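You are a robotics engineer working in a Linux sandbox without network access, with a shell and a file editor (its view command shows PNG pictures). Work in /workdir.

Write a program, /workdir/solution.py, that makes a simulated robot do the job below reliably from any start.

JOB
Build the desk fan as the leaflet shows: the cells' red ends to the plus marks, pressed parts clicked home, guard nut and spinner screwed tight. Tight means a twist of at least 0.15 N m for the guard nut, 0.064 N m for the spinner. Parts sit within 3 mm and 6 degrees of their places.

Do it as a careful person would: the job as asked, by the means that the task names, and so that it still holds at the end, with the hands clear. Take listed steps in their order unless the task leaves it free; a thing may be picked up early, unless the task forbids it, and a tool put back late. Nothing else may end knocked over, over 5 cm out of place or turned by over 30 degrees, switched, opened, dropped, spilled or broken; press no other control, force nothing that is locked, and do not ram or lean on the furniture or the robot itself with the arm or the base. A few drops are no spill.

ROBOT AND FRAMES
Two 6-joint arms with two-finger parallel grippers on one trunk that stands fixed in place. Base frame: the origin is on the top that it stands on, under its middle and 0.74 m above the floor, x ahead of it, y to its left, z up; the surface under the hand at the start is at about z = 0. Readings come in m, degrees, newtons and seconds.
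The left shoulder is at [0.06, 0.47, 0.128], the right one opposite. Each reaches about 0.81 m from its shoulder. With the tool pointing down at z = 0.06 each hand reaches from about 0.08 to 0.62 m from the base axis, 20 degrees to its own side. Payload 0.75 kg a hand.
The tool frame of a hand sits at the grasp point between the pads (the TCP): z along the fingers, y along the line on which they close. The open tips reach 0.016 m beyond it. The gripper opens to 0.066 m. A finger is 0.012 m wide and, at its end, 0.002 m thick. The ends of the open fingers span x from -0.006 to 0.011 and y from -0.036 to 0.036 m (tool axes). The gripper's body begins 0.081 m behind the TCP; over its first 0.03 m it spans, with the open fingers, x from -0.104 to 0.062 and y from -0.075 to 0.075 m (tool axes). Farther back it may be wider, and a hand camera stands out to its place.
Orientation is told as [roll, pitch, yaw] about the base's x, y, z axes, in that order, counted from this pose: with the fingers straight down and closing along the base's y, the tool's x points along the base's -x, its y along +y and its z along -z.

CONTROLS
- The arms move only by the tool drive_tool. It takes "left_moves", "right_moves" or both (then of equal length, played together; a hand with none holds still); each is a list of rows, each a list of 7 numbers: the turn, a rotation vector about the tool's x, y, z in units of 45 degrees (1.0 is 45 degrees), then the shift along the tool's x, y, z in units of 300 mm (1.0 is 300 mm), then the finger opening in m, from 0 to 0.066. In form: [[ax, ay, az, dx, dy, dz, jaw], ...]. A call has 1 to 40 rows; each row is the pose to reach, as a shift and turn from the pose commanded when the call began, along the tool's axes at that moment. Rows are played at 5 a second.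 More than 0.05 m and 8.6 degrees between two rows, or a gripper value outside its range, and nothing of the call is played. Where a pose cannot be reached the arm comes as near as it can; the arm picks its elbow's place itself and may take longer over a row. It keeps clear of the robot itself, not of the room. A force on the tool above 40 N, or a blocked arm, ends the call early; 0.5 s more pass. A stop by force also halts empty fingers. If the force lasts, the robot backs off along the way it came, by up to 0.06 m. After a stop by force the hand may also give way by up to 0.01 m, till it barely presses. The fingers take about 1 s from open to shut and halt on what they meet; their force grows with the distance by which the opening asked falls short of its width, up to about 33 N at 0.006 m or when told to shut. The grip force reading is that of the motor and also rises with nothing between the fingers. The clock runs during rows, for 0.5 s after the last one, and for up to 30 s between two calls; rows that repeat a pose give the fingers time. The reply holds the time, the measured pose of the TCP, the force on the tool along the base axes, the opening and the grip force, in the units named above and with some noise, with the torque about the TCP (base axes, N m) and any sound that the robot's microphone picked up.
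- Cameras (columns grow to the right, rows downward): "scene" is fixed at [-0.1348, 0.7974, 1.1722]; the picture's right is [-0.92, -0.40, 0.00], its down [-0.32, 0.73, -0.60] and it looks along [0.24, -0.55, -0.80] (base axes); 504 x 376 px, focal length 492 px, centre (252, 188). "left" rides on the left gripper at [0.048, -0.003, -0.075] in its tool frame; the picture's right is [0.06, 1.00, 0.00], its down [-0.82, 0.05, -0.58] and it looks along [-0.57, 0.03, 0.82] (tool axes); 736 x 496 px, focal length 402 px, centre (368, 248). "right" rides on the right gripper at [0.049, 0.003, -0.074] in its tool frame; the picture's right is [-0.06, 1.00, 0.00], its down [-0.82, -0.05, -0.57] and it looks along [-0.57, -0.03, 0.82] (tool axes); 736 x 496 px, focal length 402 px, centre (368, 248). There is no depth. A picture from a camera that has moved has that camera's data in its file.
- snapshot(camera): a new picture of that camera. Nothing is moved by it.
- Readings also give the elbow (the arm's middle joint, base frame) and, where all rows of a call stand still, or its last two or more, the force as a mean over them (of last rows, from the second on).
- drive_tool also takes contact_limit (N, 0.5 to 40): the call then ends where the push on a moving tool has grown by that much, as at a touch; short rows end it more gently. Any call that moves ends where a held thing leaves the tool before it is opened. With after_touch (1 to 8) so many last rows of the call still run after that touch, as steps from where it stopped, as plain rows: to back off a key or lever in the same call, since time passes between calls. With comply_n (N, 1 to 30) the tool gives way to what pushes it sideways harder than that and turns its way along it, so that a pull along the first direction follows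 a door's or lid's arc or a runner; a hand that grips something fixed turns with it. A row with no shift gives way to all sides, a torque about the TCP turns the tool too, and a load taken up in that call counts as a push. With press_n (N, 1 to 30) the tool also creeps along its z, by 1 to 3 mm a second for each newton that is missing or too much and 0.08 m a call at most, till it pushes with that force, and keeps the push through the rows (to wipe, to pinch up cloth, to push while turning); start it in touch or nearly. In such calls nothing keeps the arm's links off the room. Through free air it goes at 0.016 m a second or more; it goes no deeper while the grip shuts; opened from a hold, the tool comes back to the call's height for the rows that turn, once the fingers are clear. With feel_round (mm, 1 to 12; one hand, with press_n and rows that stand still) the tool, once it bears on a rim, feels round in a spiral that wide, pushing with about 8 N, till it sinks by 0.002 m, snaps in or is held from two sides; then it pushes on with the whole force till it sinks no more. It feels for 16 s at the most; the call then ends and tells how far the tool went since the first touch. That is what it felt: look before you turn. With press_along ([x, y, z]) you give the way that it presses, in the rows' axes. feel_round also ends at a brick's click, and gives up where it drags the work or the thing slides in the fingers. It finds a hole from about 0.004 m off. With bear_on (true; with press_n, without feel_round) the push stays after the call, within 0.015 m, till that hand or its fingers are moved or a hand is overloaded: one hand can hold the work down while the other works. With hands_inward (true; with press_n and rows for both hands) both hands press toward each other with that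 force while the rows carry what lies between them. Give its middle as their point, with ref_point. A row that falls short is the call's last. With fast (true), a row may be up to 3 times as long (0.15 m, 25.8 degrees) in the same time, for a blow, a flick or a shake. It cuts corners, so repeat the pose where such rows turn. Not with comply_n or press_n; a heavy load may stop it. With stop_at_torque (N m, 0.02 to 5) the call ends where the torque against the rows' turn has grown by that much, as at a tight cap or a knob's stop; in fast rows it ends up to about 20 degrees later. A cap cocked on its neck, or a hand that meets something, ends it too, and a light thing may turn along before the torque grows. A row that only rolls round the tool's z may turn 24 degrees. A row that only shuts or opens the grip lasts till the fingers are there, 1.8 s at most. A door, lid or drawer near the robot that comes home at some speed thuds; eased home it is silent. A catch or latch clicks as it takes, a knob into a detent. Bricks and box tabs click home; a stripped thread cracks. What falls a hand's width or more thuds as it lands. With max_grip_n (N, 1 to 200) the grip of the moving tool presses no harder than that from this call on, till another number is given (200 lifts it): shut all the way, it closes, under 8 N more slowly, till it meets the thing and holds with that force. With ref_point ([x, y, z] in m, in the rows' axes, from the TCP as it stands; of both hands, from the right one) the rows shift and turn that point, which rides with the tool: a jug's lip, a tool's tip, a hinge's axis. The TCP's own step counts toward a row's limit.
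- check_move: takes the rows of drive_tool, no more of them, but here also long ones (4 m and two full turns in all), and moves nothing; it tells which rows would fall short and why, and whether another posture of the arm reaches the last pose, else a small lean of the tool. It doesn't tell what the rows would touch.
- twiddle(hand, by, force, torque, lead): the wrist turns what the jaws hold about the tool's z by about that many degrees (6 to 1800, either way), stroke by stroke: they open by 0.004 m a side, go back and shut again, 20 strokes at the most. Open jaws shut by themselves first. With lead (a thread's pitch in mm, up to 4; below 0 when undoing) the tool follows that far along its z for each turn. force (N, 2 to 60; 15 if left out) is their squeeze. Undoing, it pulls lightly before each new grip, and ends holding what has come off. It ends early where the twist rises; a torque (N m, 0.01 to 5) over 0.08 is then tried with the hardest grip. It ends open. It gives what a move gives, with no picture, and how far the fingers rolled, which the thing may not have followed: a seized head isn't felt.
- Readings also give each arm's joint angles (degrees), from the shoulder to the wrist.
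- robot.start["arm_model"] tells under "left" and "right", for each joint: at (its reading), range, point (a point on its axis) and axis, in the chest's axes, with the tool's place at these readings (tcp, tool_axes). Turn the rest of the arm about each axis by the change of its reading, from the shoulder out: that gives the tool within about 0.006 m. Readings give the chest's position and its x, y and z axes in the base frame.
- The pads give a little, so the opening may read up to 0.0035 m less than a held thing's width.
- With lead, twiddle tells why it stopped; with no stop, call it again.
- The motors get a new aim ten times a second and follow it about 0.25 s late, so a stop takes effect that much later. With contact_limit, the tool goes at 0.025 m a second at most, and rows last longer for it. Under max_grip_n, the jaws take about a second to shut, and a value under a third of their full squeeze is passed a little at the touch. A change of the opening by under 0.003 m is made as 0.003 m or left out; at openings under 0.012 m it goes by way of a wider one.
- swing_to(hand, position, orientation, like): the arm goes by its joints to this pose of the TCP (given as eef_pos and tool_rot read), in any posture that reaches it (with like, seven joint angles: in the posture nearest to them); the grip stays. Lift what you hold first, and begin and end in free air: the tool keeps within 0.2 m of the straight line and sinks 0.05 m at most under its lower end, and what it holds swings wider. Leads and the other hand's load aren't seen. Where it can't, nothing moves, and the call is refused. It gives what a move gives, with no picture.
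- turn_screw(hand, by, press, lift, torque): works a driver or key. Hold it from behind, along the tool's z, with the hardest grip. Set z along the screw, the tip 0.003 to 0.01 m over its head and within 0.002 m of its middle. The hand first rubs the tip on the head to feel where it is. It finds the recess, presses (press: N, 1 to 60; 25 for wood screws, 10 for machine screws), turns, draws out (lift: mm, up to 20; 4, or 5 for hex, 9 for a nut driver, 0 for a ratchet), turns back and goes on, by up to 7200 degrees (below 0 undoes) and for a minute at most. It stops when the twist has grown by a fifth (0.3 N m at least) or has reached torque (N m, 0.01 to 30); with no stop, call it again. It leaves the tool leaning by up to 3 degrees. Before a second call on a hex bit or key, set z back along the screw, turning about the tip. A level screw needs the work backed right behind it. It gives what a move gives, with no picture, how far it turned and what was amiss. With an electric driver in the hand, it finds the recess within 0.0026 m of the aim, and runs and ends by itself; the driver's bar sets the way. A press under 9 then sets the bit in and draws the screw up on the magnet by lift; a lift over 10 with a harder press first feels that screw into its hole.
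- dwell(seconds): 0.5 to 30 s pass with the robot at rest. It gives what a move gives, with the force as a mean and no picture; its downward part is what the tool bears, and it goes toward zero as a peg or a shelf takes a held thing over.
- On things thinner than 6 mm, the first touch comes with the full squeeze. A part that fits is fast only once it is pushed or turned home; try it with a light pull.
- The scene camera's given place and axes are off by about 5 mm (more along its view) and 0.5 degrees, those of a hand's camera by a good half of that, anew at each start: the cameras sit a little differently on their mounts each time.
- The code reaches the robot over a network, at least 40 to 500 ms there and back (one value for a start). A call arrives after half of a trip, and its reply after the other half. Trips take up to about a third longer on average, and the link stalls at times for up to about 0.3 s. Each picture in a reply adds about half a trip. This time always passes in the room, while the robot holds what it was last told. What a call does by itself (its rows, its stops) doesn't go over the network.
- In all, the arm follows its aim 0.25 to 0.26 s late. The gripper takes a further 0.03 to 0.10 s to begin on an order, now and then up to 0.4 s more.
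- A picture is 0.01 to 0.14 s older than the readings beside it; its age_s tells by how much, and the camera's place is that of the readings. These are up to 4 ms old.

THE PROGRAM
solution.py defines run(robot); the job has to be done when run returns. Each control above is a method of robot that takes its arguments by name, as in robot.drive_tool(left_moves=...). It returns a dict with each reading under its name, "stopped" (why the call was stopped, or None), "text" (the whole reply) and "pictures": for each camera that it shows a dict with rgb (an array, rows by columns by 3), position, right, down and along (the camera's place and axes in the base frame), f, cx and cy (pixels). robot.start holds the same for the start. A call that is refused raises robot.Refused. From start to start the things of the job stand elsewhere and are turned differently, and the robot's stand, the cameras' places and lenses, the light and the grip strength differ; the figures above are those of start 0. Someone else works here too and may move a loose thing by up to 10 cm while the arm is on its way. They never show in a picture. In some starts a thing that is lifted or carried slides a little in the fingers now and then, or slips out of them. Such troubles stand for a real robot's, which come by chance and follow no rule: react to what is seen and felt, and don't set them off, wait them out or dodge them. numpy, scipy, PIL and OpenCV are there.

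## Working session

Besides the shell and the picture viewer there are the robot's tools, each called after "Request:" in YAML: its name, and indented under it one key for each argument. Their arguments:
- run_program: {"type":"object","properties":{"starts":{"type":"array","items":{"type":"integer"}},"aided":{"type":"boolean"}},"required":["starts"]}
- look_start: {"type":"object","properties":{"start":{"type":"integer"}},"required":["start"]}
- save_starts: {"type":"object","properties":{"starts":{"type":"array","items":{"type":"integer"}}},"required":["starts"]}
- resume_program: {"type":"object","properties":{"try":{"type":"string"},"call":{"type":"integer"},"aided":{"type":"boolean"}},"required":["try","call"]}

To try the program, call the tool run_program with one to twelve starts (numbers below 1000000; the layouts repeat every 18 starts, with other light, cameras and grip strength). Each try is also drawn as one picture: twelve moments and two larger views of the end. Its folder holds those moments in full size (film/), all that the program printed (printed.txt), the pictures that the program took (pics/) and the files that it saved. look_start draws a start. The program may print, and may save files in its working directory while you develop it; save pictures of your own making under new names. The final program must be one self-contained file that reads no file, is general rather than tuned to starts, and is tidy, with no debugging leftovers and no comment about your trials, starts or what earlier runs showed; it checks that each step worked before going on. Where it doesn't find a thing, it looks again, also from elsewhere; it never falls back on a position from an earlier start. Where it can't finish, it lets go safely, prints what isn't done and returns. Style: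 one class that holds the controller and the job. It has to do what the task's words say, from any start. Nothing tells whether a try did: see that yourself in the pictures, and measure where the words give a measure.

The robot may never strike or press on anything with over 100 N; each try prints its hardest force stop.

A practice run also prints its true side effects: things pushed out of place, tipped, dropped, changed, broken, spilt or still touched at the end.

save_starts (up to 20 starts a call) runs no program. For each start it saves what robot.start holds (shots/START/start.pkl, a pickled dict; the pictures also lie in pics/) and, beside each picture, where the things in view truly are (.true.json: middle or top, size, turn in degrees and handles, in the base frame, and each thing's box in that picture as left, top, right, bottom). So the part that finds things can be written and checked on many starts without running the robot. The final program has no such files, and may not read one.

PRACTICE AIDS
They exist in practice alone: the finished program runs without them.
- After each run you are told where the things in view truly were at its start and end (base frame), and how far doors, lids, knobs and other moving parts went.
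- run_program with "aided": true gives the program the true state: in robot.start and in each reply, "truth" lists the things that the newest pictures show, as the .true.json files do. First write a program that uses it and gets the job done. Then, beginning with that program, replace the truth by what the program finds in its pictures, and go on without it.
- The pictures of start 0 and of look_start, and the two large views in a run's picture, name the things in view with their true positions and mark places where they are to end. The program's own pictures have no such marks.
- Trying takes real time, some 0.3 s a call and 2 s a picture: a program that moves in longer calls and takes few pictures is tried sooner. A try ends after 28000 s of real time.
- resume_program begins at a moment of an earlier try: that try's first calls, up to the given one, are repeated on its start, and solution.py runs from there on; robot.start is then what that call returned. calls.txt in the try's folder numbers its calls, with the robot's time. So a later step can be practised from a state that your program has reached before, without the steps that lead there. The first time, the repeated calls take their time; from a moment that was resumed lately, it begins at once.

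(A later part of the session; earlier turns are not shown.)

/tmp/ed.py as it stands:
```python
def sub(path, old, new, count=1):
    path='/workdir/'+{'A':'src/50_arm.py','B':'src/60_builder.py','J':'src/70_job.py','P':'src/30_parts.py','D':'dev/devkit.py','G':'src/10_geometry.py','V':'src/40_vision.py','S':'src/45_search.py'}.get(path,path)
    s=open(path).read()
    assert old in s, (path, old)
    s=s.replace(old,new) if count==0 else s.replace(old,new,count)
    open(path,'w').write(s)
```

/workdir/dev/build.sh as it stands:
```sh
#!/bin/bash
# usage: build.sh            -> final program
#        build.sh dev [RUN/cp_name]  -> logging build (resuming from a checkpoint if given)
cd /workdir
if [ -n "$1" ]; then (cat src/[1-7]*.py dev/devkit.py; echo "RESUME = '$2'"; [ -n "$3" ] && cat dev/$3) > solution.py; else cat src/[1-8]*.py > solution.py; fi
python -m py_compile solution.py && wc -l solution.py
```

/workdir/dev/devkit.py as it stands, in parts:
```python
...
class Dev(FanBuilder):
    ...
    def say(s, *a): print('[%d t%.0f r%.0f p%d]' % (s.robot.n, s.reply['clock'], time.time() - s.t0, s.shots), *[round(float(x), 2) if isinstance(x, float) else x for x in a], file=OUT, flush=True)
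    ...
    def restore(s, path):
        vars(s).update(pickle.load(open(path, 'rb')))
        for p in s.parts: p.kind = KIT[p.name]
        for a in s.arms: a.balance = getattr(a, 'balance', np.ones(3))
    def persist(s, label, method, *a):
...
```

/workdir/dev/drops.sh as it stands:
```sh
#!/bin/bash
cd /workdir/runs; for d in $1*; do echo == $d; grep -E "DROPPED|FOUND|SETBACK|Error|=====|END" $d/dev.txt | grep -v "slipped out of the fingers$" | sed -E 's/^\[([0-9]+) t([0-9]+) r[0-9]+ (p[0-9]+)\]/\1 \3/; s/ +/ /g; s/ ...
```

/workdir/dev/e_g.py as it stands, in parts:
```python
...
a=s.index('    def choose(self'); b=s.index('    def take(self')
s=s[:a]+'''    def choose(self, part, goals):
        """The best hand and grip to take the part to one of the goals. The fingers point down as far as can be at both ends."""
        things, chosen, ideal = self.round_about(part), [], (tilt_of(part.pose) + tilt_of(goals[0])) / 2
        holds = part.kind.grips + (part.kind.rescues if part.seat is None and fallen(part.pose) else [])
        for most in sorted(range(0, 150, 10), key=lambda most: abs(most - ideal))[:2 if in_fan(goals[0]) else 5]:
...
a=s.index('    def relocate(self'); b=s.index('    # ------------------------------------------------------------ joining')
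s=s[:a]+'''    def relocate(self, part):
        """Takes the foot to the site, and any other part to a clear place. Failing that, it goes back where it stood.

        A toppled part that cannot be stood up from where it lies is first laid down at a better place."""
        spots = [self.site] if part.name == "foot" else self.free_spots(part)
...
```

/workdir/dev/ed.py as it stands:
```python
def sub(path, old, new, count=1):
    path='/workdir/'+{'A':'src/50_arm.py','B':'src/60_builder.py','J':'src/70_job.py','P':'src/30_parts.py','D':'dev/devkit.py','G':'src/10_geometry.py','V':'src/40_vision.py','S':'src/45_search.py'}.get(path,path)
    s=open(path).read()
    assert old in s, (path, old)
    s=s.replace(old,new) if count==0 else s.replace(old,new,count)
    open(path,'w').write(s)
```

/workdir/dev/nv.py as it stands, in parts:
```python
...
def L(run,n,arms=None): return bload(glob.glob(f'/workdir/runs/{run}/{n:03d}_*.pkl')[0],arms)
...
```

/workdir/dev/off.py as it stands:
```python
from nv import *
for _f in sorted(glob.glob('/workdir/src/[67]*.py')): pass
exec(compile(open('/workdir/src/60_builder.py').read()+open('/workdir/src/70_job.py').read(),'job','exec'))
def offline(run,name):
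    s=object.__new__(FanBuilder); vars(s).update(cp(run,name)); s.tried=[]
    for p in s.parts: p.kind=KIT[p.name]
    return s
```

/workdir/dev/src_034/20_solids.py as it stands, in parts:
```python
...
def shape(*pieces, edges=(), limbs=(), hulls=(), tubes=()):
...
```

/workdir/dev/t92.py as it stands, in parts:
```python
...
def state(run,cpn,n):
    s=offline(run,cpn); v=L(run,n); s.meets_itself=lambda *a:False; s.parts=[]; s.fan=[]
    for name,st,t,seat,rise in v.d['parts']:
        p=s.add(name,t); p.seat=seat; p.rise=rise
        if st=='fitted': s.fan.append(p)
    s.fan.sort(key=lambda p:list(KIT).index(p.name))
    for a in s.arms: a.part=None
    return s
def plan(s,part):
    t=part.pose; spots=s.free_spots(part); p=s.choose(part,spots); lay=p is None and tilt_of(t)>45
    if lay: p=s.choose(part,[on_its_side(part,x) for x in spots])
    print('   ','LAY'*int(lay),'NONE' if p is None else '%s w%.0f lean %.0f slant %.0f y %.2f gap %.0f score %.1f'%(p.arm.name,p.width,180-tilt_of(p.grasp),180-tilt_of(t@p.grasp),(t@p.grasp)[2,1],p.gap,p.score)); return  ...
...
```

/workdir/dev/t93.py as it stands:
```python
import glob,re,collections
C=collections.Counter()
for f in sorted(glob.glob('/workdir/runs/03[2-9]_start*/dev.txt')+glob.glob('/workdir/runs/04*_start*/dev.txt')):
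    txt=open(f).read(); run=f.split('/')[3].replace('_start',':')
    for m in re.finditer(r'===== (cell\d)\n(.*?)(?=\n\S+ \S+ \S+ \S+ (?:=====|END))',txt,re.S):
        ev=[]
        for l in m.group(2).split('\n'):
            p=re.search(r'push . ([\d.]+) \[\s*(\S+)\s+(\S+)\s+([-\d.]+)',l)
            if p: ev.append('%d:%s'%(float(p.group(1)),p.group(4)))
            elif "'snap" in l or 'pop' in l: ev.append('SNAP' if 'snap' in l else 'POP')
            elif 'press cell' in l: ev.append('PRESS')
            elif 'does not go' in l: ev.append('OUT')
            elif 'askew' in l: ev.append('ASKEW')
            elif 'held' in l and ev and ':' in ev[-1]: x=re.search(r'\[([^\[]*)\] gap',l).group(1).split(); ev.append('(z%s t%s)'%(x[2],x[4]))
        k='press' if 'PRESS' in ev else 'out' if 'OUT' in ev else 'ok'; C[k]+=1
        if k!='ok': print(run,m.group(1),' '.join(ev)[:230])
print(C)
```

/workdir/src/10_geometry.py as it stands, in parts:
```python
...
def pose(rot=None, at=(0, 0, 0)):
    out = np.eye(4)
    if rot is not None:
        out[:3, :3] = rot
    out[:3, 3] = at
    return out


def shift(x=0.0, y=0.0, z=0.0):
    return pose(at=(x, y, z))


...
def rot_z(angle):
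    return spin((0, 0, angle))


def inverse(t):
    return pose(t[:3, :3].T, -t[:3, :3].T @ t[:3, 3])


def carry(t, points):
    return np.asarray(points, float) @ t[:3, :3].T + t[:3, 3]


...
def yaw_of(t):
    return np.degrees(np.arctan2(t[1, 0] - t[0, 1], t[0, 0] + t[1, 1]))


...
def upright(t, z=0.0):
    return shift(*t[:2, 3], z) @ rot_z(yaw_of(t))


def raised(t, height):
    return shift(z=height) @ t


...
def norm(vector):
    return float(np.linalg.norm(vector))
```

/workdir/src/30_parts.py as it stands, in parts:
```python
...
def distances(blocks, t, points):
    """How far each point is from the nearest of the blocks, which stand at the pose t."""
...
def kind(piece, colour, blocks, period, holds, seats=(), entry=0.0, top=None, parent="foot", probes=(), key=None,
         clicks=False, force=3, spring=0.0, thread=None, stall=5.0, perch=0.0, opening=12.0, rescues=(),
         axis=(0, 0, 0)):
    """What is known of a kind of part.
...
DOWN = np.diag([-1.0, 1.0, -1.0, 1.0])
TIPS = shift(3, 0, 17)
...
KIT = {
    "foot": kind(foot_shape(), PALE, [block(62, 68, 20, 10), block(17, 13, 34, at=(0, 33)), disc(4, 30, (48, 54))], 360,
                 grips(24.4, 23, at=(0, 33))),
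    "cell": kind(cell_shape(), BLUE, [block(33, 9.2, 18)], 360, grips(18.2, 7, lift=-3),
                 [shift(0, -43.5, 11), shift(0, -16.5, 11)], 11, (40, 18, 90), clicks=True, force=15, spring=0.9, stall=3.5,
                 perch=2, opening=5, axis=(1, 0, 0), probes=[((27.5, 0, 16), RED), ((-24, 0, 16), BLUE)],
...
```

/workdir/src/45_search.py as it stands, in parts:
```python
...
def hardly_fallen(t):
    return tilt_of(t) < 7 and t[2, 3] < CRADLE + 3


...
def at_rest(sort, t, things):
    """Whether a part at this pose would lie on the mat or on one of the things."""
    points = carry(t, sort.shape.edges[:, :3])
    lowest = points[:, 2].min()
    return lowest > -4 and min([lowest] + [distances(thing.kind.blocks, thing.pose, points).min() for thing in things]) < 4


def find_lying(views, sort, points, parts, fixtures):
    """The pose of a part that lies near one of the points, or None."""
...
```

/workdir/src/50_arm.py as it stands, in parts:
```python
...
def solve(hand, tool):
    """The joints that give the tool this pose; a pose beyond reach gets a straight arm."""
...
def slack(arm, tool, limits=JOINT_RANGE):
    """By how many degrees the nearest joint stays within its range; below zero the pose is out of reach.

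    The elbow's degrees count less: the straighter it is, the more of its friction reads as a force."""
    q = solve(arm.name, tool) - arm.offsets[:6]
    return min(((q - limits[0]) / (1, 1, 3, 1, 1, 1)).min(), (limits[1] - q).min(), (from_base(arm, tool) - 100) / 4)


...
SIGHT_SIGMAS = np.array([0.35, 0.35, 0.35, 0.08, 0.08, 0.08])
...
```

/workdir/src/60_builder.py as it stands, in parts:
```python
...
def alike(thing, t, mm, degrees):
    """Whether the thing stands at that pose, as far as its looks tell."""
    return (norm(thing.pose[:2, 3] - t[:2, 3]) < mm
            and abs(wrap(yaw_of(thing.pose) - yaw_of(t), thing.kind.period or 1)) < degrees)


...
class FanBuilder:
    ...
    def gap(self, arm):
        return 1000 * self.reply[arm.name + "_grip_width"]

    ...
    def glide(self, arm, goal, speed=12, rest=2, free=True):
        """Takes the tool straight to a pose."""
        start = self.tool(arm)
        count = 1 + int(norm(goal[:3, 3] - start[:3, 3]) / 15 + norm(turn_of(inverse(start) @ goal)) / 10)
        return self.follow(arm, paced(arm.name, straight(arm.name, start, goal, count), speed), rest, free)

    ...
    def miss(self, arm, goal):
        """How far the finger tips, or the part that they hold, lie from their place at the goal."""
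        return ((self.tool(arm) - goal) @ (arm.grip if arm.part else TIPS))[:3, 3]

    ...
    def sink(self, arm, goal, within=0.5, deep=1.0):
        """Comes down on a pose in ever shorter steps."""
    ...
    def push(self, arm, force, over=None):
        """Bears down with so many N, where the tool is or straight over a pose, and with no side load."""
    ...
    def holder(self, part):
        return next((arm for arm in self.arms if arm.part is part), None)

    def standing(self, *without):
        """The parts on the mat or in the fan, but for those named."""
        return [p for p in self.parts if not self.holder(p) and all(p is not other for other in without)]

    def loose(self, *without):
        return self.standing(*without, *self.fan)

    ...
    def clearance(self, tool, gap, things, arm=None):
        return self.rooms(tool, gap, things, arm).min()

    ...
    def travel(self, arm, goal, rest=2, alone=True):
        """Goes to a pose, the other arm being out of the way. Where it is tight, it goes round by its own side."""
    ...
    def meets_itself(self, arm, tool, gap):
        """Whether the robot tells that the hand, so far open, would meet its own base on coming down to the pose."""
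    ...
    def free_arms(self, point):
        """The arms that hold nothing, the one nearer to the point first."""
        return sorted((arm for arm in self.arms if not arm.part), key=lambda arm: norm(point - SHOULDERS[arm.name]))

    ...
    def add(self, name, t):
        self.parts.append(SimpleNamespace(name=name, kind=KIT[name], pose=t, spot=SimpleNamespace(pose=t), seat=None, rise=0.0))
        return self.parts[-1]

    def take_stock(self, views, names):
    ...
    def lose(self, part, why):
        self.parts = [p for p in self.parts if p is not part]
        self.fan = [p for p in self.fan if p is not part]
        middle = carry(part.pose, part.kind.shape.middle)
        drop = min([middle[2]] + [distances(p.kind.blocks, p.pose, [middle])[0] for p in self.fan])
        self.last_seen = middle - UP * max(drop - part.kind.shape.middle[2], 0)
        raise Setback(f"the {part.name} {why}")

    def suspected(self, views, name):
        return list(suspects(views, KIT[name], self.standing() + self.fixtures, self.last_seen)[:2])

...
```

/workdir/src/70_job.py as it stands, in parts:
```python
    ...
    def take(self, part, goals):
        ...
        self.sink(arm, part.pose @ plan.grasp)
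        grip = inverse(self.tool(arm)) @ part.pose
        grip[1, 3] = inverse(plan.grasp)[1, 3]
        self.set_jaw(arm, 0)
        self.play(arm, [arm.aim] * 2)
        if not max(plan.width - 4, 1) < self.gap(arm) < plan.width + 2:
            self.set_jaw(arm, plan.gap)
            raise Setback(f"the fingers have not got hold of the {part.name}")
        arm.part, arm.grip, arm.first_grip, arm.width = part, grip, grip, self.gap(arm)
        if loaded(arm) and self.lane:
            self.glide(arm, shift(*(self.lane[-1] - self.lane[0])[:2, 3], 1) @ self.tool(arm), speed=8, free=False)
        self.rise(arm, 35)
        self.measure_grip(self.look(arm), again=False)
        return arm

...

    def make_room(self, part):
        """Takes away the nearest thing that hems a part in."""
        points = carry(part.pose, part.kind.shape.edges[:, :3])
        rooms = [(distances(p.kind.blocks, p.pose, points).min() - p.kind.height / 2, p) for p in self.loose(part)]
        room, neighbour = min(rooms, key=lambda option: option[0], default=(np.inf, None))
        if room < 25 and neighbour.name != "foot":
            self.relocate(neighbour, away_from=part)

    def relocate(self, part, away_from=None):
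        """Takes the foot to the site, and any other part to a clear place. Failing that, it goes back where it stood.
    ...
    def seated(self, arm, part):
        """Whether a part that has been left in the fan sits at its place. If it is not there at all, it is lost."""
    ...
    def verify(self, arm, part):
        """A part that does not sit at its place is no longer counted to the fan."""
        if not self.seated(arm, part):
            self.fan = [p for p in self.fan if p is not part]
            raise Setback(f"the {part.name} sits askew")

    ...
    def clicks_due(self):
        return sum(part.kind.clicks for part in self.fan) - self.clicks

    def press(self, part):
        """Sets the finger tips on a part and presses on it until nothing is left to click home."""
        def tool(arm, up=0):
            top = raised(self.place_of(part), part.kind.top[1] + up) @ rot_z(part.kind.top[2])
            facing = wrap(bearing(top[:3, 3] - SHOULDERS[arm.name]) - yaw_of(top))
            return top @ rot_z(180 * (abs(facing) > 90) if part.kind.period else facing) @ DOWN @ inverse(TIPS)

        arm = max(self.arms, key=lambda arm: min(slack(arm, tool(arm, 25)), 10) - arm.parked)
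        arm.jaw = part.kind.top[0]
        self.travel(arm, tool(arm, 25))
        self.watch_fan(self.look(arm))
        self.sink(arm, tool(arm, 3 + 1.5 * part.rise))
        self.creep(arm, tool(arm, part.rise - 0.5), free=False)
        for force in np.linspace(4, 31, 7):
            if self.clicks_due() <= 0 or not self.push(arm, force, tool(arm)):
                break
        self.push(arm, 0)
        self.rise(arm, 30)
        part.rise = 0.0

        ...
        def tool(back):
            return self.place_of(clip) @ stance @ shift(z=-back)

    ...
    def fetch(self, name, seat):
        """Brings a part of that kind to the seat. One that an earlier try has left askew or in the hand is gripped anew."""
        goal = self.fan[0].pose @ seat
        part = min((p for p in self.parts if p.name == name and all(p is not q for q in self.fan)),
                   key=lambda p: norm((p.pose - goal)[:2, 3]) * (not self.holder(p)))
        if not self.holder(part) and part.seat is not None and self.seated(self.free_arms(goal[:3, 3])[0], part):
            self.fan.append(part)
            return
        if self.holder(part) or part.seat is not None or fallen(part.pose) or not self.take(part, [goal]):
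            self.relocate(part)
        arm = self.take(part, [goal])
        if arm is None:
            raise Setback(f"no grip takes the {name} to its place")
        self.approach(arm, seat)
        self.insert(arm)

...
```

```bash
cd /workdir/dev; python - <<'E'
import glob,re
for f in sorted(glob.glob('/workdir/runs/03[0-9]_start*/dev.txt')):
    txt=open(f).read()
    for m in re.finditer(r'\] press (\D+) \d\n(.*?)pressed (-?\d)',txt,re.S):
        if m.group(1)!='cell': print(f.split('/')[3][-3:],m.group(1),' '.join('%d:%s'%(float(a),b) for a,b in re.findall(r'push . ([\d.]+) \[\s*\S+\s+\S+\s+([-\d.]+)',m.group(2))),'due',m.group(3))
E
cat > e.py <<'E'
from ed import sub
sub('S','''    """Whether a part at this pose would lie on the mat or on one of the things."""
    points = carry(t, sort.shape.edges[:, :3])
    lowest = points[:, 2].min()
    return lowest > -4 and min([lowest] + [distances(thing.kind.blocks, thing.pose, points).min() for thing in things]) < 4
''','''    """Whether a part at this pose would lie on the mat or on one of the things, and not be one of them."""
    points = carry(t, sort.shape.edges[:, :3])
    gaps = [points[:, 2].min()] + [distances(thing.kind.blocks, thing.pose, points).min() for thing in things]
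    return gaps[0] > -4 and min(gaps) < 4 and not any(
        thing.kind is sort and norm(carry(thing.pose - t, sort.shape.middle)) < 1.2 * sort.core for thing in things)
''')
sub('J','''    def make_room(self, part):
        """Takes away the nearest thing that hems a part in."""
        points = carry(part.pose, part.kind.shape.edges[:, :3])
        rooms = [(distances(p.kind.blocks, p.pose, points).min() - p.kind.height / 2, p) for p in self.loose(part)]
        room, neighbour = min(rooms, key=lambda option: option[0], default=(np.inf, None))
        if room < 25 and neighbour.name != "foot":
            self.relocate(neighbour, away_from=part)
''','''    def shoves(self, part, points):
        """The strokes of shut fingers that slide a part clear of what it lies against: (worth, arm, start, end, move)."""
        middle, things = carry(part.pose, part.kind.shape.middle), self.standing(part) + self.fixtures
        for heading in range(0, 360, 5):
            course = shift(*middle[:2], min(middle[2], 9)) @ rot_z(heading + yaw_of(self.fan[0].pose if self.fan else part.pose))
            moves = np.outer(range(0, 131, 10), course[:3, 0])
            rooms = np.array([min(distances(t.kind.blocks, t.pose, points + move).min() for t in things) for move in moves])
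            far = np.argmax(rooms > max(rooms[0] + 10, 22))
            if far and rooms[:far].min() > min(rooms[0], 3) - 1:
                back = carry(inverse(course), points)[:, 0].min()
                for arm, aside, turn in product(self.free_arms(middle), (0, -4, 4), range(0, 360, 90)):
                    tools = [course @ shift(back + x, aside) @ rot_z(turn) @ DOWN @ inverse(TIPS) for x in np.linspace(-12, 10 * far, 5)]
                    if min(slack(arm, tool) for tool in tools) > 3:
                        room = min(self.clearance(tool, 0, things) for tool in tools)
                        if room > 1:
                            yield min(room, 5) - far / 4 - abs(aside) / 3, arm, tools[0], tools[-1], moves[far]

    def make_room(self, part):
        """Frees a part that is hemmed in: it is pushed clear, or else its nearest neighbour is taken away."""
        points = carry(part.pose, part.kind.shape.edges[::3, :3])
        shoves = list(self.shoves(part, points)) if points[:, 2].min() < 3 and part.name != "foot" else []
        if shoves:
            _, arm, start, end, move = max(shoves, key=lambda shove: shove[0])
            arm.jaw = 0.0
            self.travel(arm, raised(start, 45))
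            self.sink(arm, start, within=1.0)
            self.glide(arm, end, speed=8, free=False)
            part.pose = shift(*move) @ part.pose
            self.lose(part, "had to be pushed clear")
        rooms = [(distances(p.kind.blocks, p.pose, points).min() - p.kind.height / 2, p) for p in self.loose(part)]
        room, neighbour = min(rooms, key=lambda option: option[0], default=(np.inf, None))
        if room < 25 and neighbour.name != "foot":
            self.relocate(neighbour, away_from=part)
''')
sub('J','''        """Sets the finger tips on a part and presses on it until nothing is left to click home."""''','''        """Sets the finger tips on a part and presses on it until nothing is left to click home, or it is felt to be stuck."""''')
sub('J','''        for force in np.linspace(4, 31, 7):
            if self.clicks_due() <= 0 or not self.push(arm, force, tool(arm)):
                break
        self.push(arm, 0)
''','''        for force in np.arange(4, 19 if part.kind.spring else 32, 4.5):
            if self.clicks_due() <= 0 or not self.push(arm, force, tool(arm)):
                break
        part.stuck = self.clicks_due() > 0 and part.kind.clicks and self.miss(arm, tool(arm))[2] > 3
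        self.push(arm, 0)
''')
sub('J','''        if not self.seated(arm, part):
            self.fan =''','''        if not self.seated(arm, part) or part.stuck:
            self.fan =''')
sub('J','''        if not self.holder(part) and part.seat is not None and self.seated(self.free_arms(goal[:3, 3])[0], part):
            self.fan.append(part)
            return
''','''        if part.seat is None and part.kind.period == 360 and alike(part, goal, 4, 5) and not self.holder(part):
            part.seat, part.rise = seat, part.kind.perch
        if not (self.holder(part) or part.seat is None or part.stuck) and self.seated(self.free_arms(goal[:3, 3])[0], part):
            self.fan.append(part)
            return
''')
sub('J','''        arm.part, arm.grip, arm.first_grip, arm.width = part, grip, grip, self.gap(arm)
''','''        arm.part, arm.grip, arm.first_grip, arm.width, part.stuck = part, grip, grip, self.gap(arm), False
''')
sub('B','''        self.parts.append(SimpleNamespace(name=name, kind=KIT[name], pose=t, spot=SimpleNamespace(pose=t), seat=None, rise=0.0))
''','''        self.parts.append(SimpleNamespace(name=name, kind=KIT[name], pose=t, spot=SimpleNamespace(pose=t),
                                          seat=None, rise=0.0, stuck=False))
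''')
sub('D',"for p in s.parts: p.kind = KIT[p.name]\n","for p in s.parts: p.kind = KIT[p.name]; p.stuck = getattr(p, 'stuck', False)\n")
E
python e.py; grep -n "^def carry" -A3 ../src/10_geometry.py
cat > t94.py <<'E'
from t92 import *
for run,cpn,name,at in [('037_start379','cell1','cell',(214,121)),('037_start381','cell1','cell',(210,118)),('037_start386','cell1','cell',(231,113)),('037_start382','lid0','lid',(217,135)),('036_start374','pod0','pod',None)]:
    n=int(os.path.basename(sorted(glob.glob(f'/workdir/runs/{run}/[0-9][0-9][0-9]_*.pkl'))[-1])[:3])
    s=state(run,cpn,n); views=[L(run,k) for k in range(n-3,n+1)]; t0=time.time()
    for v in views: v.sigmas=1.8*SIGHT_SIGMAS
    s.last_seen=np.r_[at or (251,-64),9.]; t=find_lying(views,KIT[name],s.suspected(views,name)+[s.last_seen],s.standing(),s.fixtures)
    part=s.add(name,upright(t) if hardly_fallen(t) else t); t0=time.time()
    S=list(s.shoves(part,carry(part.pose,part.kind.shape.edges[::3,:3])))
    print(run,part.pose[:3,3],'foot',s.fan[0].pose[:2,3],len(S),'%.0fs'%(time.time()-t0))
    if S: w,arm,a,b,m=max(S,key=lambda x:x[0]); print('   %.1f'%w,arm.name,(a@TIPS)[:3,3],(b@TIPS)[:3,3],m,solve(arm.name,a).round()); part.pose=shift(*m)@part.pose; plan(s,part)
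E
OMP_NUM_THREADS=1 timeout 550 python t94.py 2>&1 | cut -c1-220
```

```text
350 cap 4:0.1 8:0. 13:-0.1 17:-0.1 22:3.6 26:-0.3 31:2.3 due 1
53:def carry(t, points):
54-    return np.asarray(points, float) @ t[:3, :3].T + t[:3, 3]
55-
56-
Traceback (most recent call last):
  File "/workdir/dev/t94.py", line 7, in <module>
    part=s.add(name,upright(t) if hardly_fallen(t) else t); t0=time.time()
                                  ~~~~~~~~~~~~~^^^
  File "/workdir/src/45_search.py", line 184, in hardly_fallen
    return tilt_of(t) < 7 and t[2, 3] < CRADLE + 3
           ~~~~~~~^^^
  File "/workdir/src/10_geometry.py", line 83, in tilt_of
    return np.degrees(np.arccos(np.clip(t[2, 2], -1, 1)))
                                        ~^^^^^^
TypeError: 'NoneType' object is not subscriptable
```

```bash
cd /workdir/dev; cat > e.py <<'E'
from ed import sub
sub('J','''        for force in np.arange(4, 19 if part.kind.spring else 32, 4.5):
            if self.clicks_due() <= 0 or not self.push(arm, force, tool(arm)):
                break
        part.stuck = self.clicks_due() > 0 and part.kind.clicks and self.miss(arm, tool(arm))[2] > 3
''','''        lowest = np.inf
        for force in np.arange(4, 19 if part.kind.spring else 32, 4.5):
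            if self.clicks_due() <= 0 or not self.push(arm, force, tool(arm)):
                break
            lowest = min(lowest, self.miss(arm, tool(arm))[2])
        part.stuck = self.clicks_due() > 0 and part.kind.clicks and lowest > 3
''')
E
python e.py
cat > t94.py <<'E'
from t92 import *
for run,cpn,name,at in [('037_start379','cell1','cell',(0,83)),('037_start381','cell1','cell',(-25,77.5)),('037_start386','cell1','cell',(-21,79)),('037_start382','lid0','lid',(-25,98))]:
    n=int(os.path.basename(sorted(glob.glob(f'/workdir/runs/{run}/[0-9][0-9][0-9]_*.pkl'))[-1])[:3])
    s=state(run,cpn,n); part=s.add(name,shift(*at)@upright(s.fan[0].pose)); t0=time.time()
    S=list(s.shoves(part,carry(part.pose,part.kind.shape.edges[::3,:3])))
    print(run,part.pose[:3,3],'foot',s.fan[0].pose[:2,3],len(S),'%.0fs'%(time.time()-t0))
    if S: w,arm,a,b,m=max(S,key=lambda x:x[0]); print('   %.1f'%w,arm.name,(a@TIPS)[:3,3],(b@TIPS)[:3,3],m,solve(arm.name,a).round()); part.pose=shift(*m)@part.pose; plan(s,part)
E
OMP_NUM_THREADS=1 timeout 550 python t94.py 2>&1 | cut -c1-220
```

```text
037_start379 [243.03 119.78   0.  ] foot [243.03  36.78] 0 4s
037_start381 [215.71 115.     0.  ] foot [240.71  37.5 ] 17 5s
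   1.7 left [260.01 115.29   9.  ] [158.01 114.62   9.  ] [-90.    -0.59   0.  ] [-61.  19. 104.   0.  57. 119.]
     left w18 lean 0 slant 0 y 0.00 gap 38 score 13.2
037_start386 [230.2 117.2   0. ] foot [251.2  38.2] 27 7s
   2.0 left [274.5  117.47   9.  ] [162.5  116.78   9.  ] [-100.     -0.62    0.  ] [-59.  20. 103.   0.  57. 121.]
     left w18 lean 0 slant 0 y 0.00 gap 38 score 13.2
037_start382 [213.43 135.61   0.  ] foot [238.43  37.61] 54 2s
   3.0 left [269.42 120.74   9.  ] [180.5  144.35   9.  ] [-77.32  20.53   0.  ] [-59.  19. 104.   0.  56. 136.]
     left w59 lean 0 slant 0 y 0.00 gap 66 score 8.7
```

```bash
cd /workdir/dev; cat > t95.py <<'E'
from t92 import *
run='037_start379';n=int(os.path.basename(sorted(glob.glob(f'/workdir/runs/{run}/[0-9][0-9][0-9]_*.pkl'))[-1])[:3])
s=state(run,'cell1',n); part=s.add('cell',shift(0,83)@upright(s.fan[0].pose)); points=carry(part.pose,part.kind.shape.edges[::3,:3])
things=s.standing(part)+s.fixtures
print([(getattr(t,'name','fx'),t.pose[:2,3].round()) for t in things])
for d in (1,-1): print(np.array([min(distances(t.kind.blocks,t.pose,points+(d*x,0,0)).min() for t in things) for x in range(0,131,10)]))
E
OMP_NUM_THREADS=1 python t95.py 2>&1 | cut -c1-700
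```

```text
[('foot', array([243.,  37.])), ('back guard', array([412., 257.])), ('front guard', array([ 412., -114.])), ('propeller', array([485., 451.])), ('lid', array([261., 320.])), ('yoke', array([ 513., -279.])), ('pod', array([ 292., -214.])), ('cap', array([ 155., -205.])), ('clip', array([ 433., -263.])), ('spinner', array([ 391., -242.])), ('nut', array([ 488., -387.])), ('knob', array([169., 220.])), ('clip', array([ 211., -308.])), ('cell', array([243.,  80.])), ('cell', array([214., 121.])), ('fx', array([ 16., -29.])), ('fx', array([272., 206.])), ('fx', array([272., -64.])), ('fx', array([ 568., -120.]))]
[-8.96 -8.99 -9.04 -5.21  4.79  5.74  5.69  5.63  5.58  7.27 13.35 21.5  30.48 39.86]
[-8.96 -9.01 -9.06 -8.79 -8.74 -8.68 -8.63 -8.58 -8.53 -4.29  5.71 15.71 25.71 35.71]
```

```bash
cd /workdir/dev; python - <<'E'
from ed import sub
sub('D',"    def meets_itself(s,","    def make_room(s, part): s.say('ROOM for', part.name, part.pose[:3, 3].round()); super().make_room(part)\n    def meets_itself(s,")
E
sed -i 's/DROPPED|FOUND|/DROPPED|FOUND|ROOM|stopped|pop|/' drops.sh; ./build.sh dev "" x_slip2.py
```

```text
2608 solution.py
```

Request:
run_program:
  starts: [379,381,382,385,386]
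  aided: true

```text
start 379: the program ran to its end; ended at 1907 s after 1138 calls; force stops 0; side effects: none; picture: runs/038_start379/film.png
truly, at the start (base frame, m): weighted foot middle [0.365, 0.081, 0.017], turned -87.0 degrees; back guard middle [0.415, 0.255, 0.022], turned -90.0 degrees; three-blade propeller middle [0.492, 0.447, 0.01], turned -124.0 degrees; front guard middle [0.415, -0.115, 0.021], turned -90.0 degrees; long cell middle [0.21, -0.132, 0.009], turned 143.0 degrees; long cell middle [0.268, 0.359, 0.009], turned 100.0 degrees; battery lid middle [0.208, 0.068, 0.009], turned -46.0 degrees; speed knob middle [0.172, 0.219, 0.007], turned 117.0 degrees; yoke middle [0.515, -0.281, 0.029], turned 164.0 degrees; motor pod middle [0.294, -0.214, 0.044], turned 99.0 degrees; guard nut middle [0.489, -0.388, 0.006], turned -138.0 degrees; spinner middle [0.393, -0.243, 0.008], turned -105.0 degrees; rim clip middle [0.435, -0.264, 0.007], turned -15.0 degrees; centre cap middle [0.158, -0.205, 0.005], turned -63.0 degrees; long cell rest middle [0.275, 0.205, 0.004], turned -90.0 degrees; desk fan leaflet middle [0.589, 0.07, 0.133], turned -90.0 degrees
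truly, at the end (base frame, m): 
Trouble with fitting the cell: the cell slipped out of the fingers.
Trouble with fitting the cell: the fingers have not got hold of the cell.
Trouble with fitting the cell: the cell has moved.
Trouble with fitting the second cell: the cell slipped out of the fingers.
Trouble with fitting the second cell: the cell slipped out of the fingers.
Trouble with fitting the second cell: the fingers have not got hold of the cell.
Trouble with fitting the second cell: the cell sits askew.
Trouble with fitting the second cell: the cell slipped out of the fingers at its place.
Trouble with fitting the lid: the lid slipped out of the fingers.
Trouble with fitting the lid: the lid does not go in.
Trouble with fitting the lid: the lid does not go in.
Trouble with fitting the lid: the lid does not go in.
Trouble with fitting the lid: the lid slipped out of the fingers at its place.
Trouble with fitting the lid: the lid does not go in.
Trouble with fitting the lid: the lid does not go in.
Trouble with fitting the lid: the lid does not go in.
Trouble with fitting the lid: the lid does not go in.
Trouble with fitting the lid: the lid slipped out of the fingers.
Trouble with fitting the lid: the lid does not go in.
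Trouble with fitting the lid: the lid does not go in.
Not done: fitting the lid, fitting the knob, fitting the yoke.

start 381: the program ran to its end; ended at 791 s after 425 calls; force stops 0; side effects: none; picture: runs/038_start381/film.png
truly, at the start (base frame, m): weighted foot middle [0.242, 0.069, 0.017], turned 125.0 degrees; back guard middle [0.412, 0.263, 0.022], turned -89.0 degrees; three-blade propeller middle [0.436, 0.449, 0.01], turned 33.0 degrees; front guard middle [0.402, -0.126, 0.021], turned -90.0 degrees; long cell middle [0.065, 0.123, 0.009], turned 89.0 degrees; long cell middle [0.175, 0.224, 0.009], turned -67.0 degrees; battery lid middle [0.078, 0.275, 0.009], turned -35.0 degrees; yoke middle [0.229, -0.326, 0.029], turned -77.0 degrees; motor pod middle [0.44, 0.107, 0.044], turned -73.0 degrees; guard nut middle [0.069, -0.15, 0.006], turned -21.0 degrees; spinner middle [0.169, -0.052, 0.008], turned 101.0 degrees; rim clip middle [0.399, -0.268, 0.007], turned -111.0 degrees; centre cap middle [0.259, -0.171, 0.005], turned 85.0 degrees; yoke rest middle [0.275, -0.065, 0.006], turned -90.0 degrees; long cell rest middle [0.284, 0.211, 0.004], turned -85.0 degrees; desk fan leaflet middle [0.589, 0.07, 0.133], turned -90.0 degrees
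truly, at the end (base frame, m): weighted foot middle [0.233, 0.041, 0.017], turned -180.0 degrees; back guard middle [0.412, 0.263, 0.022], turned -89.0 degrees; three-blade propeller middle [0.436, 0.449, 0.01], turned 33.0 degrees; front guard middle [0.402, -0.126, 0.021], turned -90.0 degrees; long cell middle [0.233, 0.058, 0.02], turned 180.0 degrees; long cell middle [0.233, 0.085, 0.02], turned -180.0 degrees; battery lid middle [0.209, 0.14, 0.009], turned 1.0 degrees; speed knob middle [0.217, 0.358, 0.007], turned -47.0 degrees; yoke middle [0.229, -0.326, 0.029], turned -77.0 degrees; motor pod middle [0.44, 0.107, 0.044], turned -73.0 degrees; guard nut middle [0.069, -0.15, 0.006], turned -21.0 degrees; spinner middle [0.137, -0.1, 0.008], turned 101.0 degrees; rim clip middle [0.399, -0.268, 0.007], turned -111.0 degrees; centre cap middle [0.259, -0.171, 0.005], turned 85.0 degrees; scent pad middle [0.31, 0.58, 0.005], turned -90.0 degrees; scent cap middle [0.365, 0.615, 0.007], turned -90.0 degrees
Trouble with fitting the cell: the cell slipped out of the fingers.
Trouble with fitting the cell: the cell had to be pushed clear.
Trouble with fitting the second cell: the cell slipped out of the fingers.
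Trouble with fitting the second cell: the cell slipped out of the fingers.
Trouble with fitting the second cell: the cell sits askew.
Trouble with fitting the lid: the lid slipped out of the fingers.
Trouble with fitting the lid: the lid cannot be moved.
Trouble with fitting the lid: the lid cannot be moved.
Trouble with fitting the lid: the lid cannot be moved.
Trouble with fitting the lid: the lid cannot be moved.
Trouble with fitting the lid: the lid cannot be moved.
Trouble with fitting the lid: the lid cannot be moved.
Trouble with fitting the lid: the lid cannot be moved.
Trouble with fitting the lid: the lid cannot be moved.
Trouble with fitting the lid: the lid cannot be moved.
Trouble with fitting the lid: the lid cannot be moved.
Trouble with fitting the lid: the lid cannot be moved.
Not done: fitting the lid, fitting the knob, fitting the yoke.

start 382: the program ran to its end; ended at 843 s after 459 calls; force stops 0; side effects: df knob is still touched; picture: runs/038_start382/film.png
truly, at the start (base frame, m): weighted foot middle [0.329, 0.073, 0.017], turned 83.0 degrees; back guard middle [0.415, 0.255, 0.022], turned -90.0 degrees; three-blade propeller middle [0.315, 0.471, 0.01], turned -84.0 degrees; front guard middle [0.382, -0.102, 0.021], turned -86.0 degrees; long cell middle [0.104, 0.201, 0.009], turned 167.0 degrees; long cell middle [0.2, 0.138, 0.009], turned -23.0 degrees; battery lid middle [0.106, 0.285, 0.009], turned -97.0 degrees; speed knob middle [0.442, 0.139, 0.007], turned 112.0 degrees; yoke middle [0.389, -0.25, 0.029], turned -173.0 degrees; motor pod middle [0.298, -0.269, 0.044], turned -111.0 degrees; guard nut middle [0.216, -0.155, 0.006], turned -6.0 degrees; spinner middle [0.384, -0.319, 0.008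], turned -83.0 degrees; rim clip middle [0.331, -0.339, 0.007], turned -152.0 degrees; rim clip middle [0.485, -0.206, 0.007], turned -155.0 degrees; centre cap middle [0.547, -0.205, 0.005], turned -38.0 degrees; long cell rest middle [0.275, 0.205, 0.004], turned -90.0 degrees
truly, at the end (base frame, m): weighted foot middle [0.243, 0.035, 0.017], turned 180.0 degrees; back guard middle [0.415, 0.255, 0.022], turned -90.0 degrees; three-blade propeller middle [0.315, 0.471, 0.01], turned -84.0 degrees; front guard middle [0.382, -0.102, 0.021], turned -86.0 degrees; battery lid middle [0.243, 0.065, 0.024], turned -1.0 degrees; speed knob middle [0.184, -0.08, 0.086], turned -89.0 degrees; yoke middle [0.389, -0.25, 0.029], turned -173.0 degrees; motor pod middle [0.298, -0.269, 0.044], turned -111.0 degrees; guard nut middle [0.216, -0.155, 0.006], turned -6.0 degrees; spinner middle [0.384, -0.319, 0.008], turned -83.0 degrees; rim clip middle [0.331, -0.339, 0.007], turned -152.0 degrees; rim clip middle [0.485, -0.206, 0.007], turned -155.0 degrees; centre cap middle [0.547, -0.205, 0.005], turned -38.0 degrees; yoke rest middle [0.275, -0.065, 0.006], turned -90.0 degrees; long cell rest middle [0.275, 0.205, 0.004], turned -90.0 degrees; desk fan leaflet middle [0.59, 0.084, 0.133], turned -90.0 degrees
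Trouble with fitting the cell: the cell slipped out of the fingers.
Trouble with fitting the second cell: the cell slipped out of the fingers.
Trouble with fitting the lid: the lid slipped out of the fingers.
Trouble with fitting the knob: the knob slipped out of the fingers.
Trouble with fitting the knob: the knob lies on its side.
Trouble with fitting the knob: the left arm was held up on its way.
Trouble with fitting the knob: the left arm was held up on its way.
Trouble with fitting the knob: the left arm was held up on its way.
Trouble with fitting the knob: the left arm was held up on its way.
Trouble with fitting the knob: the left arm was held up on its way.
Trouble with fitting the knob: the left arm was held up on its way.
Trouble with fitting the knob: the left arm was held up on its way.
Trouble with fitting the knob: the left arm was held up on its way.
Trouble with fitting the knob: the left arm was held up on its way.
Trouble with fitting the knob: the left arm was held up on its way.
Not done: fitting the knob, fitting the yoke.

start 385: the program ran to its end; ended at 5575 s after 1445 calls; force stops 0; side effects: none; picture: runs/038_start385/film.png
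truly, at the start (base frame, m): weighted foot middle [0.338, 0.08, 0.017], turned 80.0 degrees; back guard middle [0.415, 0.255, 0.022], turned -90.0 degrees; three-blade propeller middle [0.345, 0.481, 0.01], turned 77.0 degrees; front guard middle [0.398, -0.116, 0.021], turned -98.0 degrees; long cell middle [0.255, 0.205, 0.013], turned -90.0 degrees; long cell middle [0.147, 0.071, 0.009], turned -97.0 degrees; battery lid middle [0.242, 0.289, 0.009], turned -171.0 degrees; speed knob middle [0.216, 0.12, 0.007], turned -179.0 degrees; yoke middle [0.287, -0.285, 0.029], turned 104.0 degrees; motor pod middle [0.203, -0.303, 0.044], turned -82.0 degrees; guard nut middle [0.359, -0.307, 0.006], turned 106.0 degrees; spinner middle [0.556, -0.281, 0.008], turned 78.0 degrees; rim clip middle [0.239, -0.429, 0.007], turned 38.0 degrees; rim clip middle [0.336, -0.248, 0.007], turned 42.0 degrees; centre cap middle [0.211, 0.013, 0.005], turned -84.0 degrees; yoke rest middle [0.275, -0.065, 0.006], turned -90.0 degrees
truly, at the end (base frame, m): weighted foot middle [0.251, 0.04, 0.017], turned 180.0 degrees; back guard middle [0.415, 0.255, 0.022], turned -90.0 degrees; three-blade propeller middle [0.345, 0.481, 0.01], turned 77.0 degrees; front guard middle [0.398, -0.116, 0.021], turned -98.0 degrees; battery lid middle [0.251, 0.07, 0.024], turned 179.0 degrees; speed knob middle [0.202, -0.014, 0.029], turned 161.0 degrees; yoke middle [0.244, 0.04, 0.045], turned -15.0 degrees; motor pod middle [0.203, -0.303, 0.044], turned -82.0 degrees; guard nut middle [0.359, -0.307, 0.006], turned 106.0 degrees; spinner middle [0.556, -0.281, 0.008], turned 78.0 degrees; rim clip middle [0.239, -0.429, 0.007], turned 38.0 degrees; rim clip middle [0.336, -0.248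, 0.007], turned 42.0 degrees; centre cap middle [0.131, -0.08, 0.005], turned -84.0 degrees; scent cap middle [0.365, 0.615, 0.007], turned -90.0 degrees; speed wheel middle [0.31, 0.65, 0.006], turned -90.0 degrees; long cell rest middle [0.275, 0.205, 0.004], turned -90.0 degrees
Trouble with fitting the cell: the cell slipped out of the fingers.
Trouble with fitting the second cell: the cell slipped out of the fingers.
Trouble with fitting the second cell: the cell sits askew.
Trouble with fitting the yoke: the yoke slipped out of the fingers.
Trouble with fitting the yoke: not found: yoke.
Trouble with fitting the yoke: not found: yoke.
Trouble with fitting the yoke: not found: yoke.
Trouble with fitting the yoke: not found: yoke.
Trouble with fitting the yoke: not found: yoke.
Trouble with fitting the yoke: not found: yoke.
Trouble with fitting the yoke: not found: yoke.
Trouble with fitting the yoke: not found: yoke.
Trouble with fitting the yoke: not found: yoke.
Trouble with fitting the yoke: not found: yoke.
Trouble with fitting the yoke: not found: yoke.
Not done: fitting the yoke.

start 386: the program ran to its end; ended at 752 s after 483 calls; force stops 0; side effects: none; picture: runs/038_start386/film.png
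truly, at the start (base frame, m): weighted foot middle [0.373, 0.076, 0.017], turned -4.0 degrees; back guard middle [0.415, 0.255, 0.022], turned -90.0 degrees; three-blade propeller middle [0.373, 0.47, 0.01], turned -154.0 degrees; front guard middle [0.397, -0.116, 0.021], turned 93.0 degrees; long cell middle [0.239, -0.007, 0.009], turned -171.0 degrees; long cell middle [0.096, 0.349, 0.009], turned 115.0 degrees; battery lid middle [0.219, 0.306, 0.009], turned -38.0 degrees; speed knob middle [0.254, 0.404, 0.007], turned -64.0 degrees; yoke middle [0.097, -0.217, 0.029], turned -6.0 degrees; motor pod middle [0.499, -0.337, 0.044], turned -109.0 degrees; guard nut middle [0.17, -0.169, 0.006], turned 176.0 degrees; spinner middle [0.428, -0.243, 0.008], turned -82.0 degrees; rim clip middle [0.342, -0.38, 0.007], turned -129.0 degrees; rim clip middle [0.359, -0.238, 0.007], turned 120.0 degrees; centre cap middle [0.104, 0.011, 0.005], turned 165.0 degrees; long cell rest middle [0.275, 0.205, 0.004], turned -90.0 degrees
truly, at the end (base frame, m): weighted foot middle [0.252, 0.036, 0.017], turned 180.0 degrees; back guard middle [0.415, 0.255, 0.022], turned -90.0 degrees; three-blade propeller middle [0.373, 0.47, 0.01], turned -154.0 degrees; front guard middle [0.397, -0.116, 0.021], turned 93.0 degrees; battery lid middle [0.252, 0.066, 0.024], turned -1.0 degrees; speed knob middle [0.203, -0.018, 0.029], turned -123.0 degrees; yoke middle [0.252, 0.003, 0.05], turned 0.0 degrees; motor pod middle [0.499, -0.337, 0.044], turned -109.0 degrees; guard nut middle [0.17, -0.169, 0.006], turned 176.0 degrees; spinner middle [0.428, -0.243, 0.008], turned -82.0 degrees; rim clip middle [0.342, -0.38, 0.007], turned -129.0 degrees; rim clip middle [0.359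, -0.238, 0.007], turned 120.0 degrees; centre cap middle [0.104, 0.011, 0.005], turned 165.0 degrees; scent pad middle [0.31, 0.58, 0.005], turned -90.0 degrees; speed wheel middle [0.31, 0.65, 0.006], turned -90.0 degrees; long cell rest middle [0.275, 0.205, 0.004], turned -90.0 degrees
Trouble with fitting the cell: the cell slipped out of the fingers.
Trouble with fitting the second cell: the cell slipped out of the fingers.
Trouble with fitting the yoke: the yoke slipped out of the fingers.
The fan is built.
```

```bash
cd /workdir/runs; F() { sed -E 's/ t[0-9]+ r[0-9]+ / /; s/ +/ /g' | cut -c1-${1:-150}; }; awk '/===== cell1/{f=1} /lid does not/{exit} f' 038_start379/dev.txt | grep -vE "  sight|RECOVER|stock" | tail -44 | F; echo; awk '/lies on its side/{f=1} f' 038_start382/dev.txt | head -14 | F 330
```

```text
[375 p80] fan foot 0.98/350 cell 0.86/115 ? 0.97/202 [-0.2 -0.2 -0.6 -0. ] miss cell [ 1. -0.2 2.9 -0.1 -6.8 -1.6] rise 0.0
[386 p80] sink 11 [-0.1 0.5 1.3]
 #389 drive_tool {'stopped': 'stopped in row 4 (left hand): the held thing left the tool; the commanded pose is now the measured one'}
 SETBACK the cell slipped out of the fingers at its place
[394 p81] fan foot 0.94/350 cell 0.97/156 ? 0.97/128 [ 0. -0.6 0.4 0.1] miss cell [ 3.6 -0.6 -0.2 0.1 -2.7 -1.2] rise 0.0
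[396 p82] fan foot 0.95/350 cell 0.90/245 ? 0.91/240 [-0.3 1.5 1.1 0.2] miss cell [-1.8 3.4 -0.4 -0.5 -1.3 2.1] rise 0.0
[396 p82] choose cell [243.3 53.8 10.6] left lean 0 gap 23 score 7.2 q [-66. 27. 90. -1. 64. 112.]
[398 p83] fan foot 0.94/350 cell 0.93/192 ? 0.98/202 [ 0.5 -1. -1.2 -0.1] miss cell [ 0. -0.1 5.8 0. -3.5 -1.4] rise 0.0
[400 p84] fan foot 0.95/350 cell 0.71/152 ? 0.98/202 [ 0. -0.2 -0.2 0. ] miss cell [ 1.3 -0.1 3.7 1.4 -7. -0.8] rise 0.0
[413 p85] held 0.76 203 [-0.7 -0.1 1.2 -0. 0. 0. ] gap 16.5
[415 p86] held 0.77 204 [-0. 0. -0. 0. 0. 0.4] gap 16.5
[422 p87] choose cell [380.1 101.2 0. ] left lean 10 gap 38 score 11.1 q [-45. 39. 72. -8. 76. -46.]
[435 p90] held 0.99 150 [-0.1 -0.1 2.1 -0. 0.1 0.1] gap 16.5
[437 p91] fan foot 0.99/350 cell 0.73/128 [-1.5 0.3 0.7 0.1]
[439 p92] held 0.97 149 [ 0. 0. 0. -0. 0.2 0.1] gap 16.5
[439 p92] fan foot 0.98/350 cell 0.97/112 [ 0.9 -0. -0.6 0.1]
[443 p93] held 0.97 149 [-0. 0. 0. -0. 0.1 0.1] gap 16.5
[443 p93] fan foot 0.97/338 cell 0.96/106 [ 0.1 -0.2 -0.1 0. ]
[457 p93] push l 3 [-0.6 -0.1 3.3] F [ 1. -2. 7.] 8.9(1.1) 6.8(0.8) 5.3(0.8) 4.6(0.7) 3.7(0.7) 3.7(0.6) 3.6(0.6) 3.6(0.6)
[458 p93] push l 7 [-0.6 0.9 1. ] F [ 3. -7. 9.] 
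 #459 drive_tool {'heard': 'snap'}
[459 p93] push l 7 [-0.7 0.8 -0.8] F [-2. -4. 8.] 
[462 p93] truth foot [0.247, 0.041] -179.0 [('cell', 0, -44, 19, 0), ('cell', 1, -16, 39, 0)]
[462 p93] ===== lid0
[462 p93] choose lid [118.8 162.1 0. ] left lean 0 gap 66 score 9.1 q [-79. 5. 125. 0. 50. -34.]
[473 p96] held 1.00 177 [-0.2 -0. 1.1 0.2 -0.1 0. ] gap 58.2
[475 p97] fan foot 0.95/192 cell 0.74/95 cell 0.82/157 [-0.7 0. 1.4 0.1]
[479 p97] DROPPED lid [-18. 76. 77.]
 SETBACK the lid slipped out of the fingers
[489 p101] FOUND lid [219. 201. 14.] tilt 10 ([0.223, 0.201, 0.015], 172)
[489 p101] choose lid [220.4 200.8 2.5] left lean 0 gap 66 score 7.6 q [-64. 2. 130. 11. 43. -73.]
[504 p104] held 0.86 181 [-0.5 0. 0.2 -0. 0. 0.3] gap 57.9
[506 p105] held 0.86 182 [-0. 0. 0. -0. 0. -0.] gap 57.9
[516 p106] choose lid [239.6 300. 0. ] left lean 0 gap 66 score 9.0 q [-43. -5. 139. 0. 47. -44.]
[533 p109] held 0.97 179 [-0.3 -0. 5. 0.1 0. -0.5] gap 57.9
[535 p110] fan foot 0.93/219 cell 0.73/102 cell 0.80/164 [-0.3 0.5 0.1 0. ]
[537 p111] held 0.96 179 [-0.1 0. 0. 0.1 0. -0. ] gap 57.9
[537 p111] fan foot 0.87/215 [ 1. -0.4 -0.3 -0.5]
[541 p112] held 1.00 179 [-0.1 0. -0. 0.1 0.1 -0. ] gap 57.9
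[541 p112] fan foot 0.90/192 [ 0.1 0.1 -0.1 0.1]
[560 p112] push l 3 [-0.5 0.5 6.4] F [ 1. -3. 11.] 7.9(0.9) t(0.3) 7.4(1.2) t(0.6) 6.6(0.3) 6.5(1.0) t(0.5) 6.4(0.7) t(0.2) 6.6(0.7) t(0.5)
[561 p112] push l 7 [-1. 0.7 6.1] F [ 2. -6. 15.] 
[562 p112] push l 11 [-1.1 0.9 5.5] F [ 4. -10. 20.] 
[563 p113] held 0.89 215 [-2.2 0.1 -1.4 0.7 -0.3 -0.1] gap 57.9

 SETBACK the knob lies on its side
[396 p90] RECOVER after the knob lies on its side
[398 p90] choose knob [174.1 -82.5 11. ] left lean 50 gap 42 score 10.7 q [-63. 46. 66. -42. 71. 101.]
[401 p91] sight knob 0.99 1.00 71 [ 0.2 -0.3 -0. ]
[403 p92] sight knob 0.83 0.99 181 [-0.2 0.7 0. ]
[411 p93] held 0.78 112 [-0.6 0. 0.4 0.4 0. 0.4] gap 20.5
 #412 drive_tool {'left hand out of reach, approached as far as the arm can': "row 20 (row 20: the arm would meet the robot's body; short by 0.004 m and 0.0 degrees)"}
 SETBACK the left arm was held up on its way
[414 p93] RECOVER after the left arm was held up on its way
 #416 drive_tool {'left hand out of reach, approached as far as the arm can': "row 3 (row 3: the arm would meet the robot's body; short by 0.024 m and 1.0 degrees)"}
 SETBACK the left arm was held up on its way
[418 p93] RECOVER after the left arm was held up on its way
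 #420 drive_tool {'left hand out of reach, approached as far as the arm can': "row 3 (row 3: the arm would meet the robot's body; short by 0.027 m and 1.0 degrees)"}
 SETBACK the left arm was held up on its way
```

```bash
cd /workdir/dev; python t93.py | grep -E "^038|Counter"; cat > t95.py <<'E'
from t92 import *
run='038_start381';n=int(os.path.basename(sorted(glob.glob(f'/workdir/runs/{run}/[0-9][0-9][0-9]_*.pkl'))[-1])[:3])
s=state(run,'lid0',n); part=s.add('lid',shift(213,138)); points=carry(part.pose,part.kind.shape.edges[::3,:3])
things=s.standing(part)+s.fixtures
print([(getattr(t,'name','fx'),t.pose[:2,3].round().tolist()) for t in things if norm((t.pose-part.pose)[:2,3])<200])
for d in (1,-1): print(np.array([min(distances(t.kind.blocks,t.pose,points+(d*x,0,0)).min() for t in things) for x in range(0,131,10)]))
print(len(list(s.shoves(part,points))))
E
OMP_NUM_THREADS=1 python t95.py 2>&1 | cut -c1-500; grep -E "FOUND lid|ROOM" ../runs/038_start381/dev.txt | head -4 | cut -c1-150
```

```text
038:379 cell1 3:3.5 7:2.6 11:2.6 15:2.4 (z1.5 t8.2) PRESS 4:4.7 8:4.4 13:4. 17:3.8 ASKEW ASKEW 3:3.3 7:1. SNAP 7:-0.8
038:385 cell1 3:5.3 7:4.7 11:3.6 11:3.3 15:2.6 (z0.2 t7.6) PRESS 4:6.7 8:6.7 13:6.6 17:6.3 ASKEW ASKEW 3:2.5 7:-1. SNAP 7:-2.3
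Counter({'ok': 77, 'press': 7, 'out': 3})
[('foot', [239.0, 41.0]), ('cell', [239.0, 84.0]), ('cell', [239.0, 57.0]), ('fx', [290.0, 207.0])]
[-0.24 -0.29 -0.34 -0.39 -0.43 -0.43 -0.43 -0.43 -0.43 -0.43 -0.44 -0.42 -0.14  5.65]
[-0.24 -0.18 -0.13 -0.08 -0.03  0.02  0.08  0.95  7.44 16.23 25.67 35.35 45.14 50.2 ]
52
[128 t278 r356 p38] ROOM for cell [253. 128.   0.]
[424 t776 r1105 p98] FOUND lid [215. 139.  11.] tilt 0 ([0.209, 0.14, 0.009], 0)
[424 t776 r1105 p98] ROOM for lid [215. 139.   0.]
[424 t776 r1106 p98] ROOM for lid [215. 139.   0.]
```

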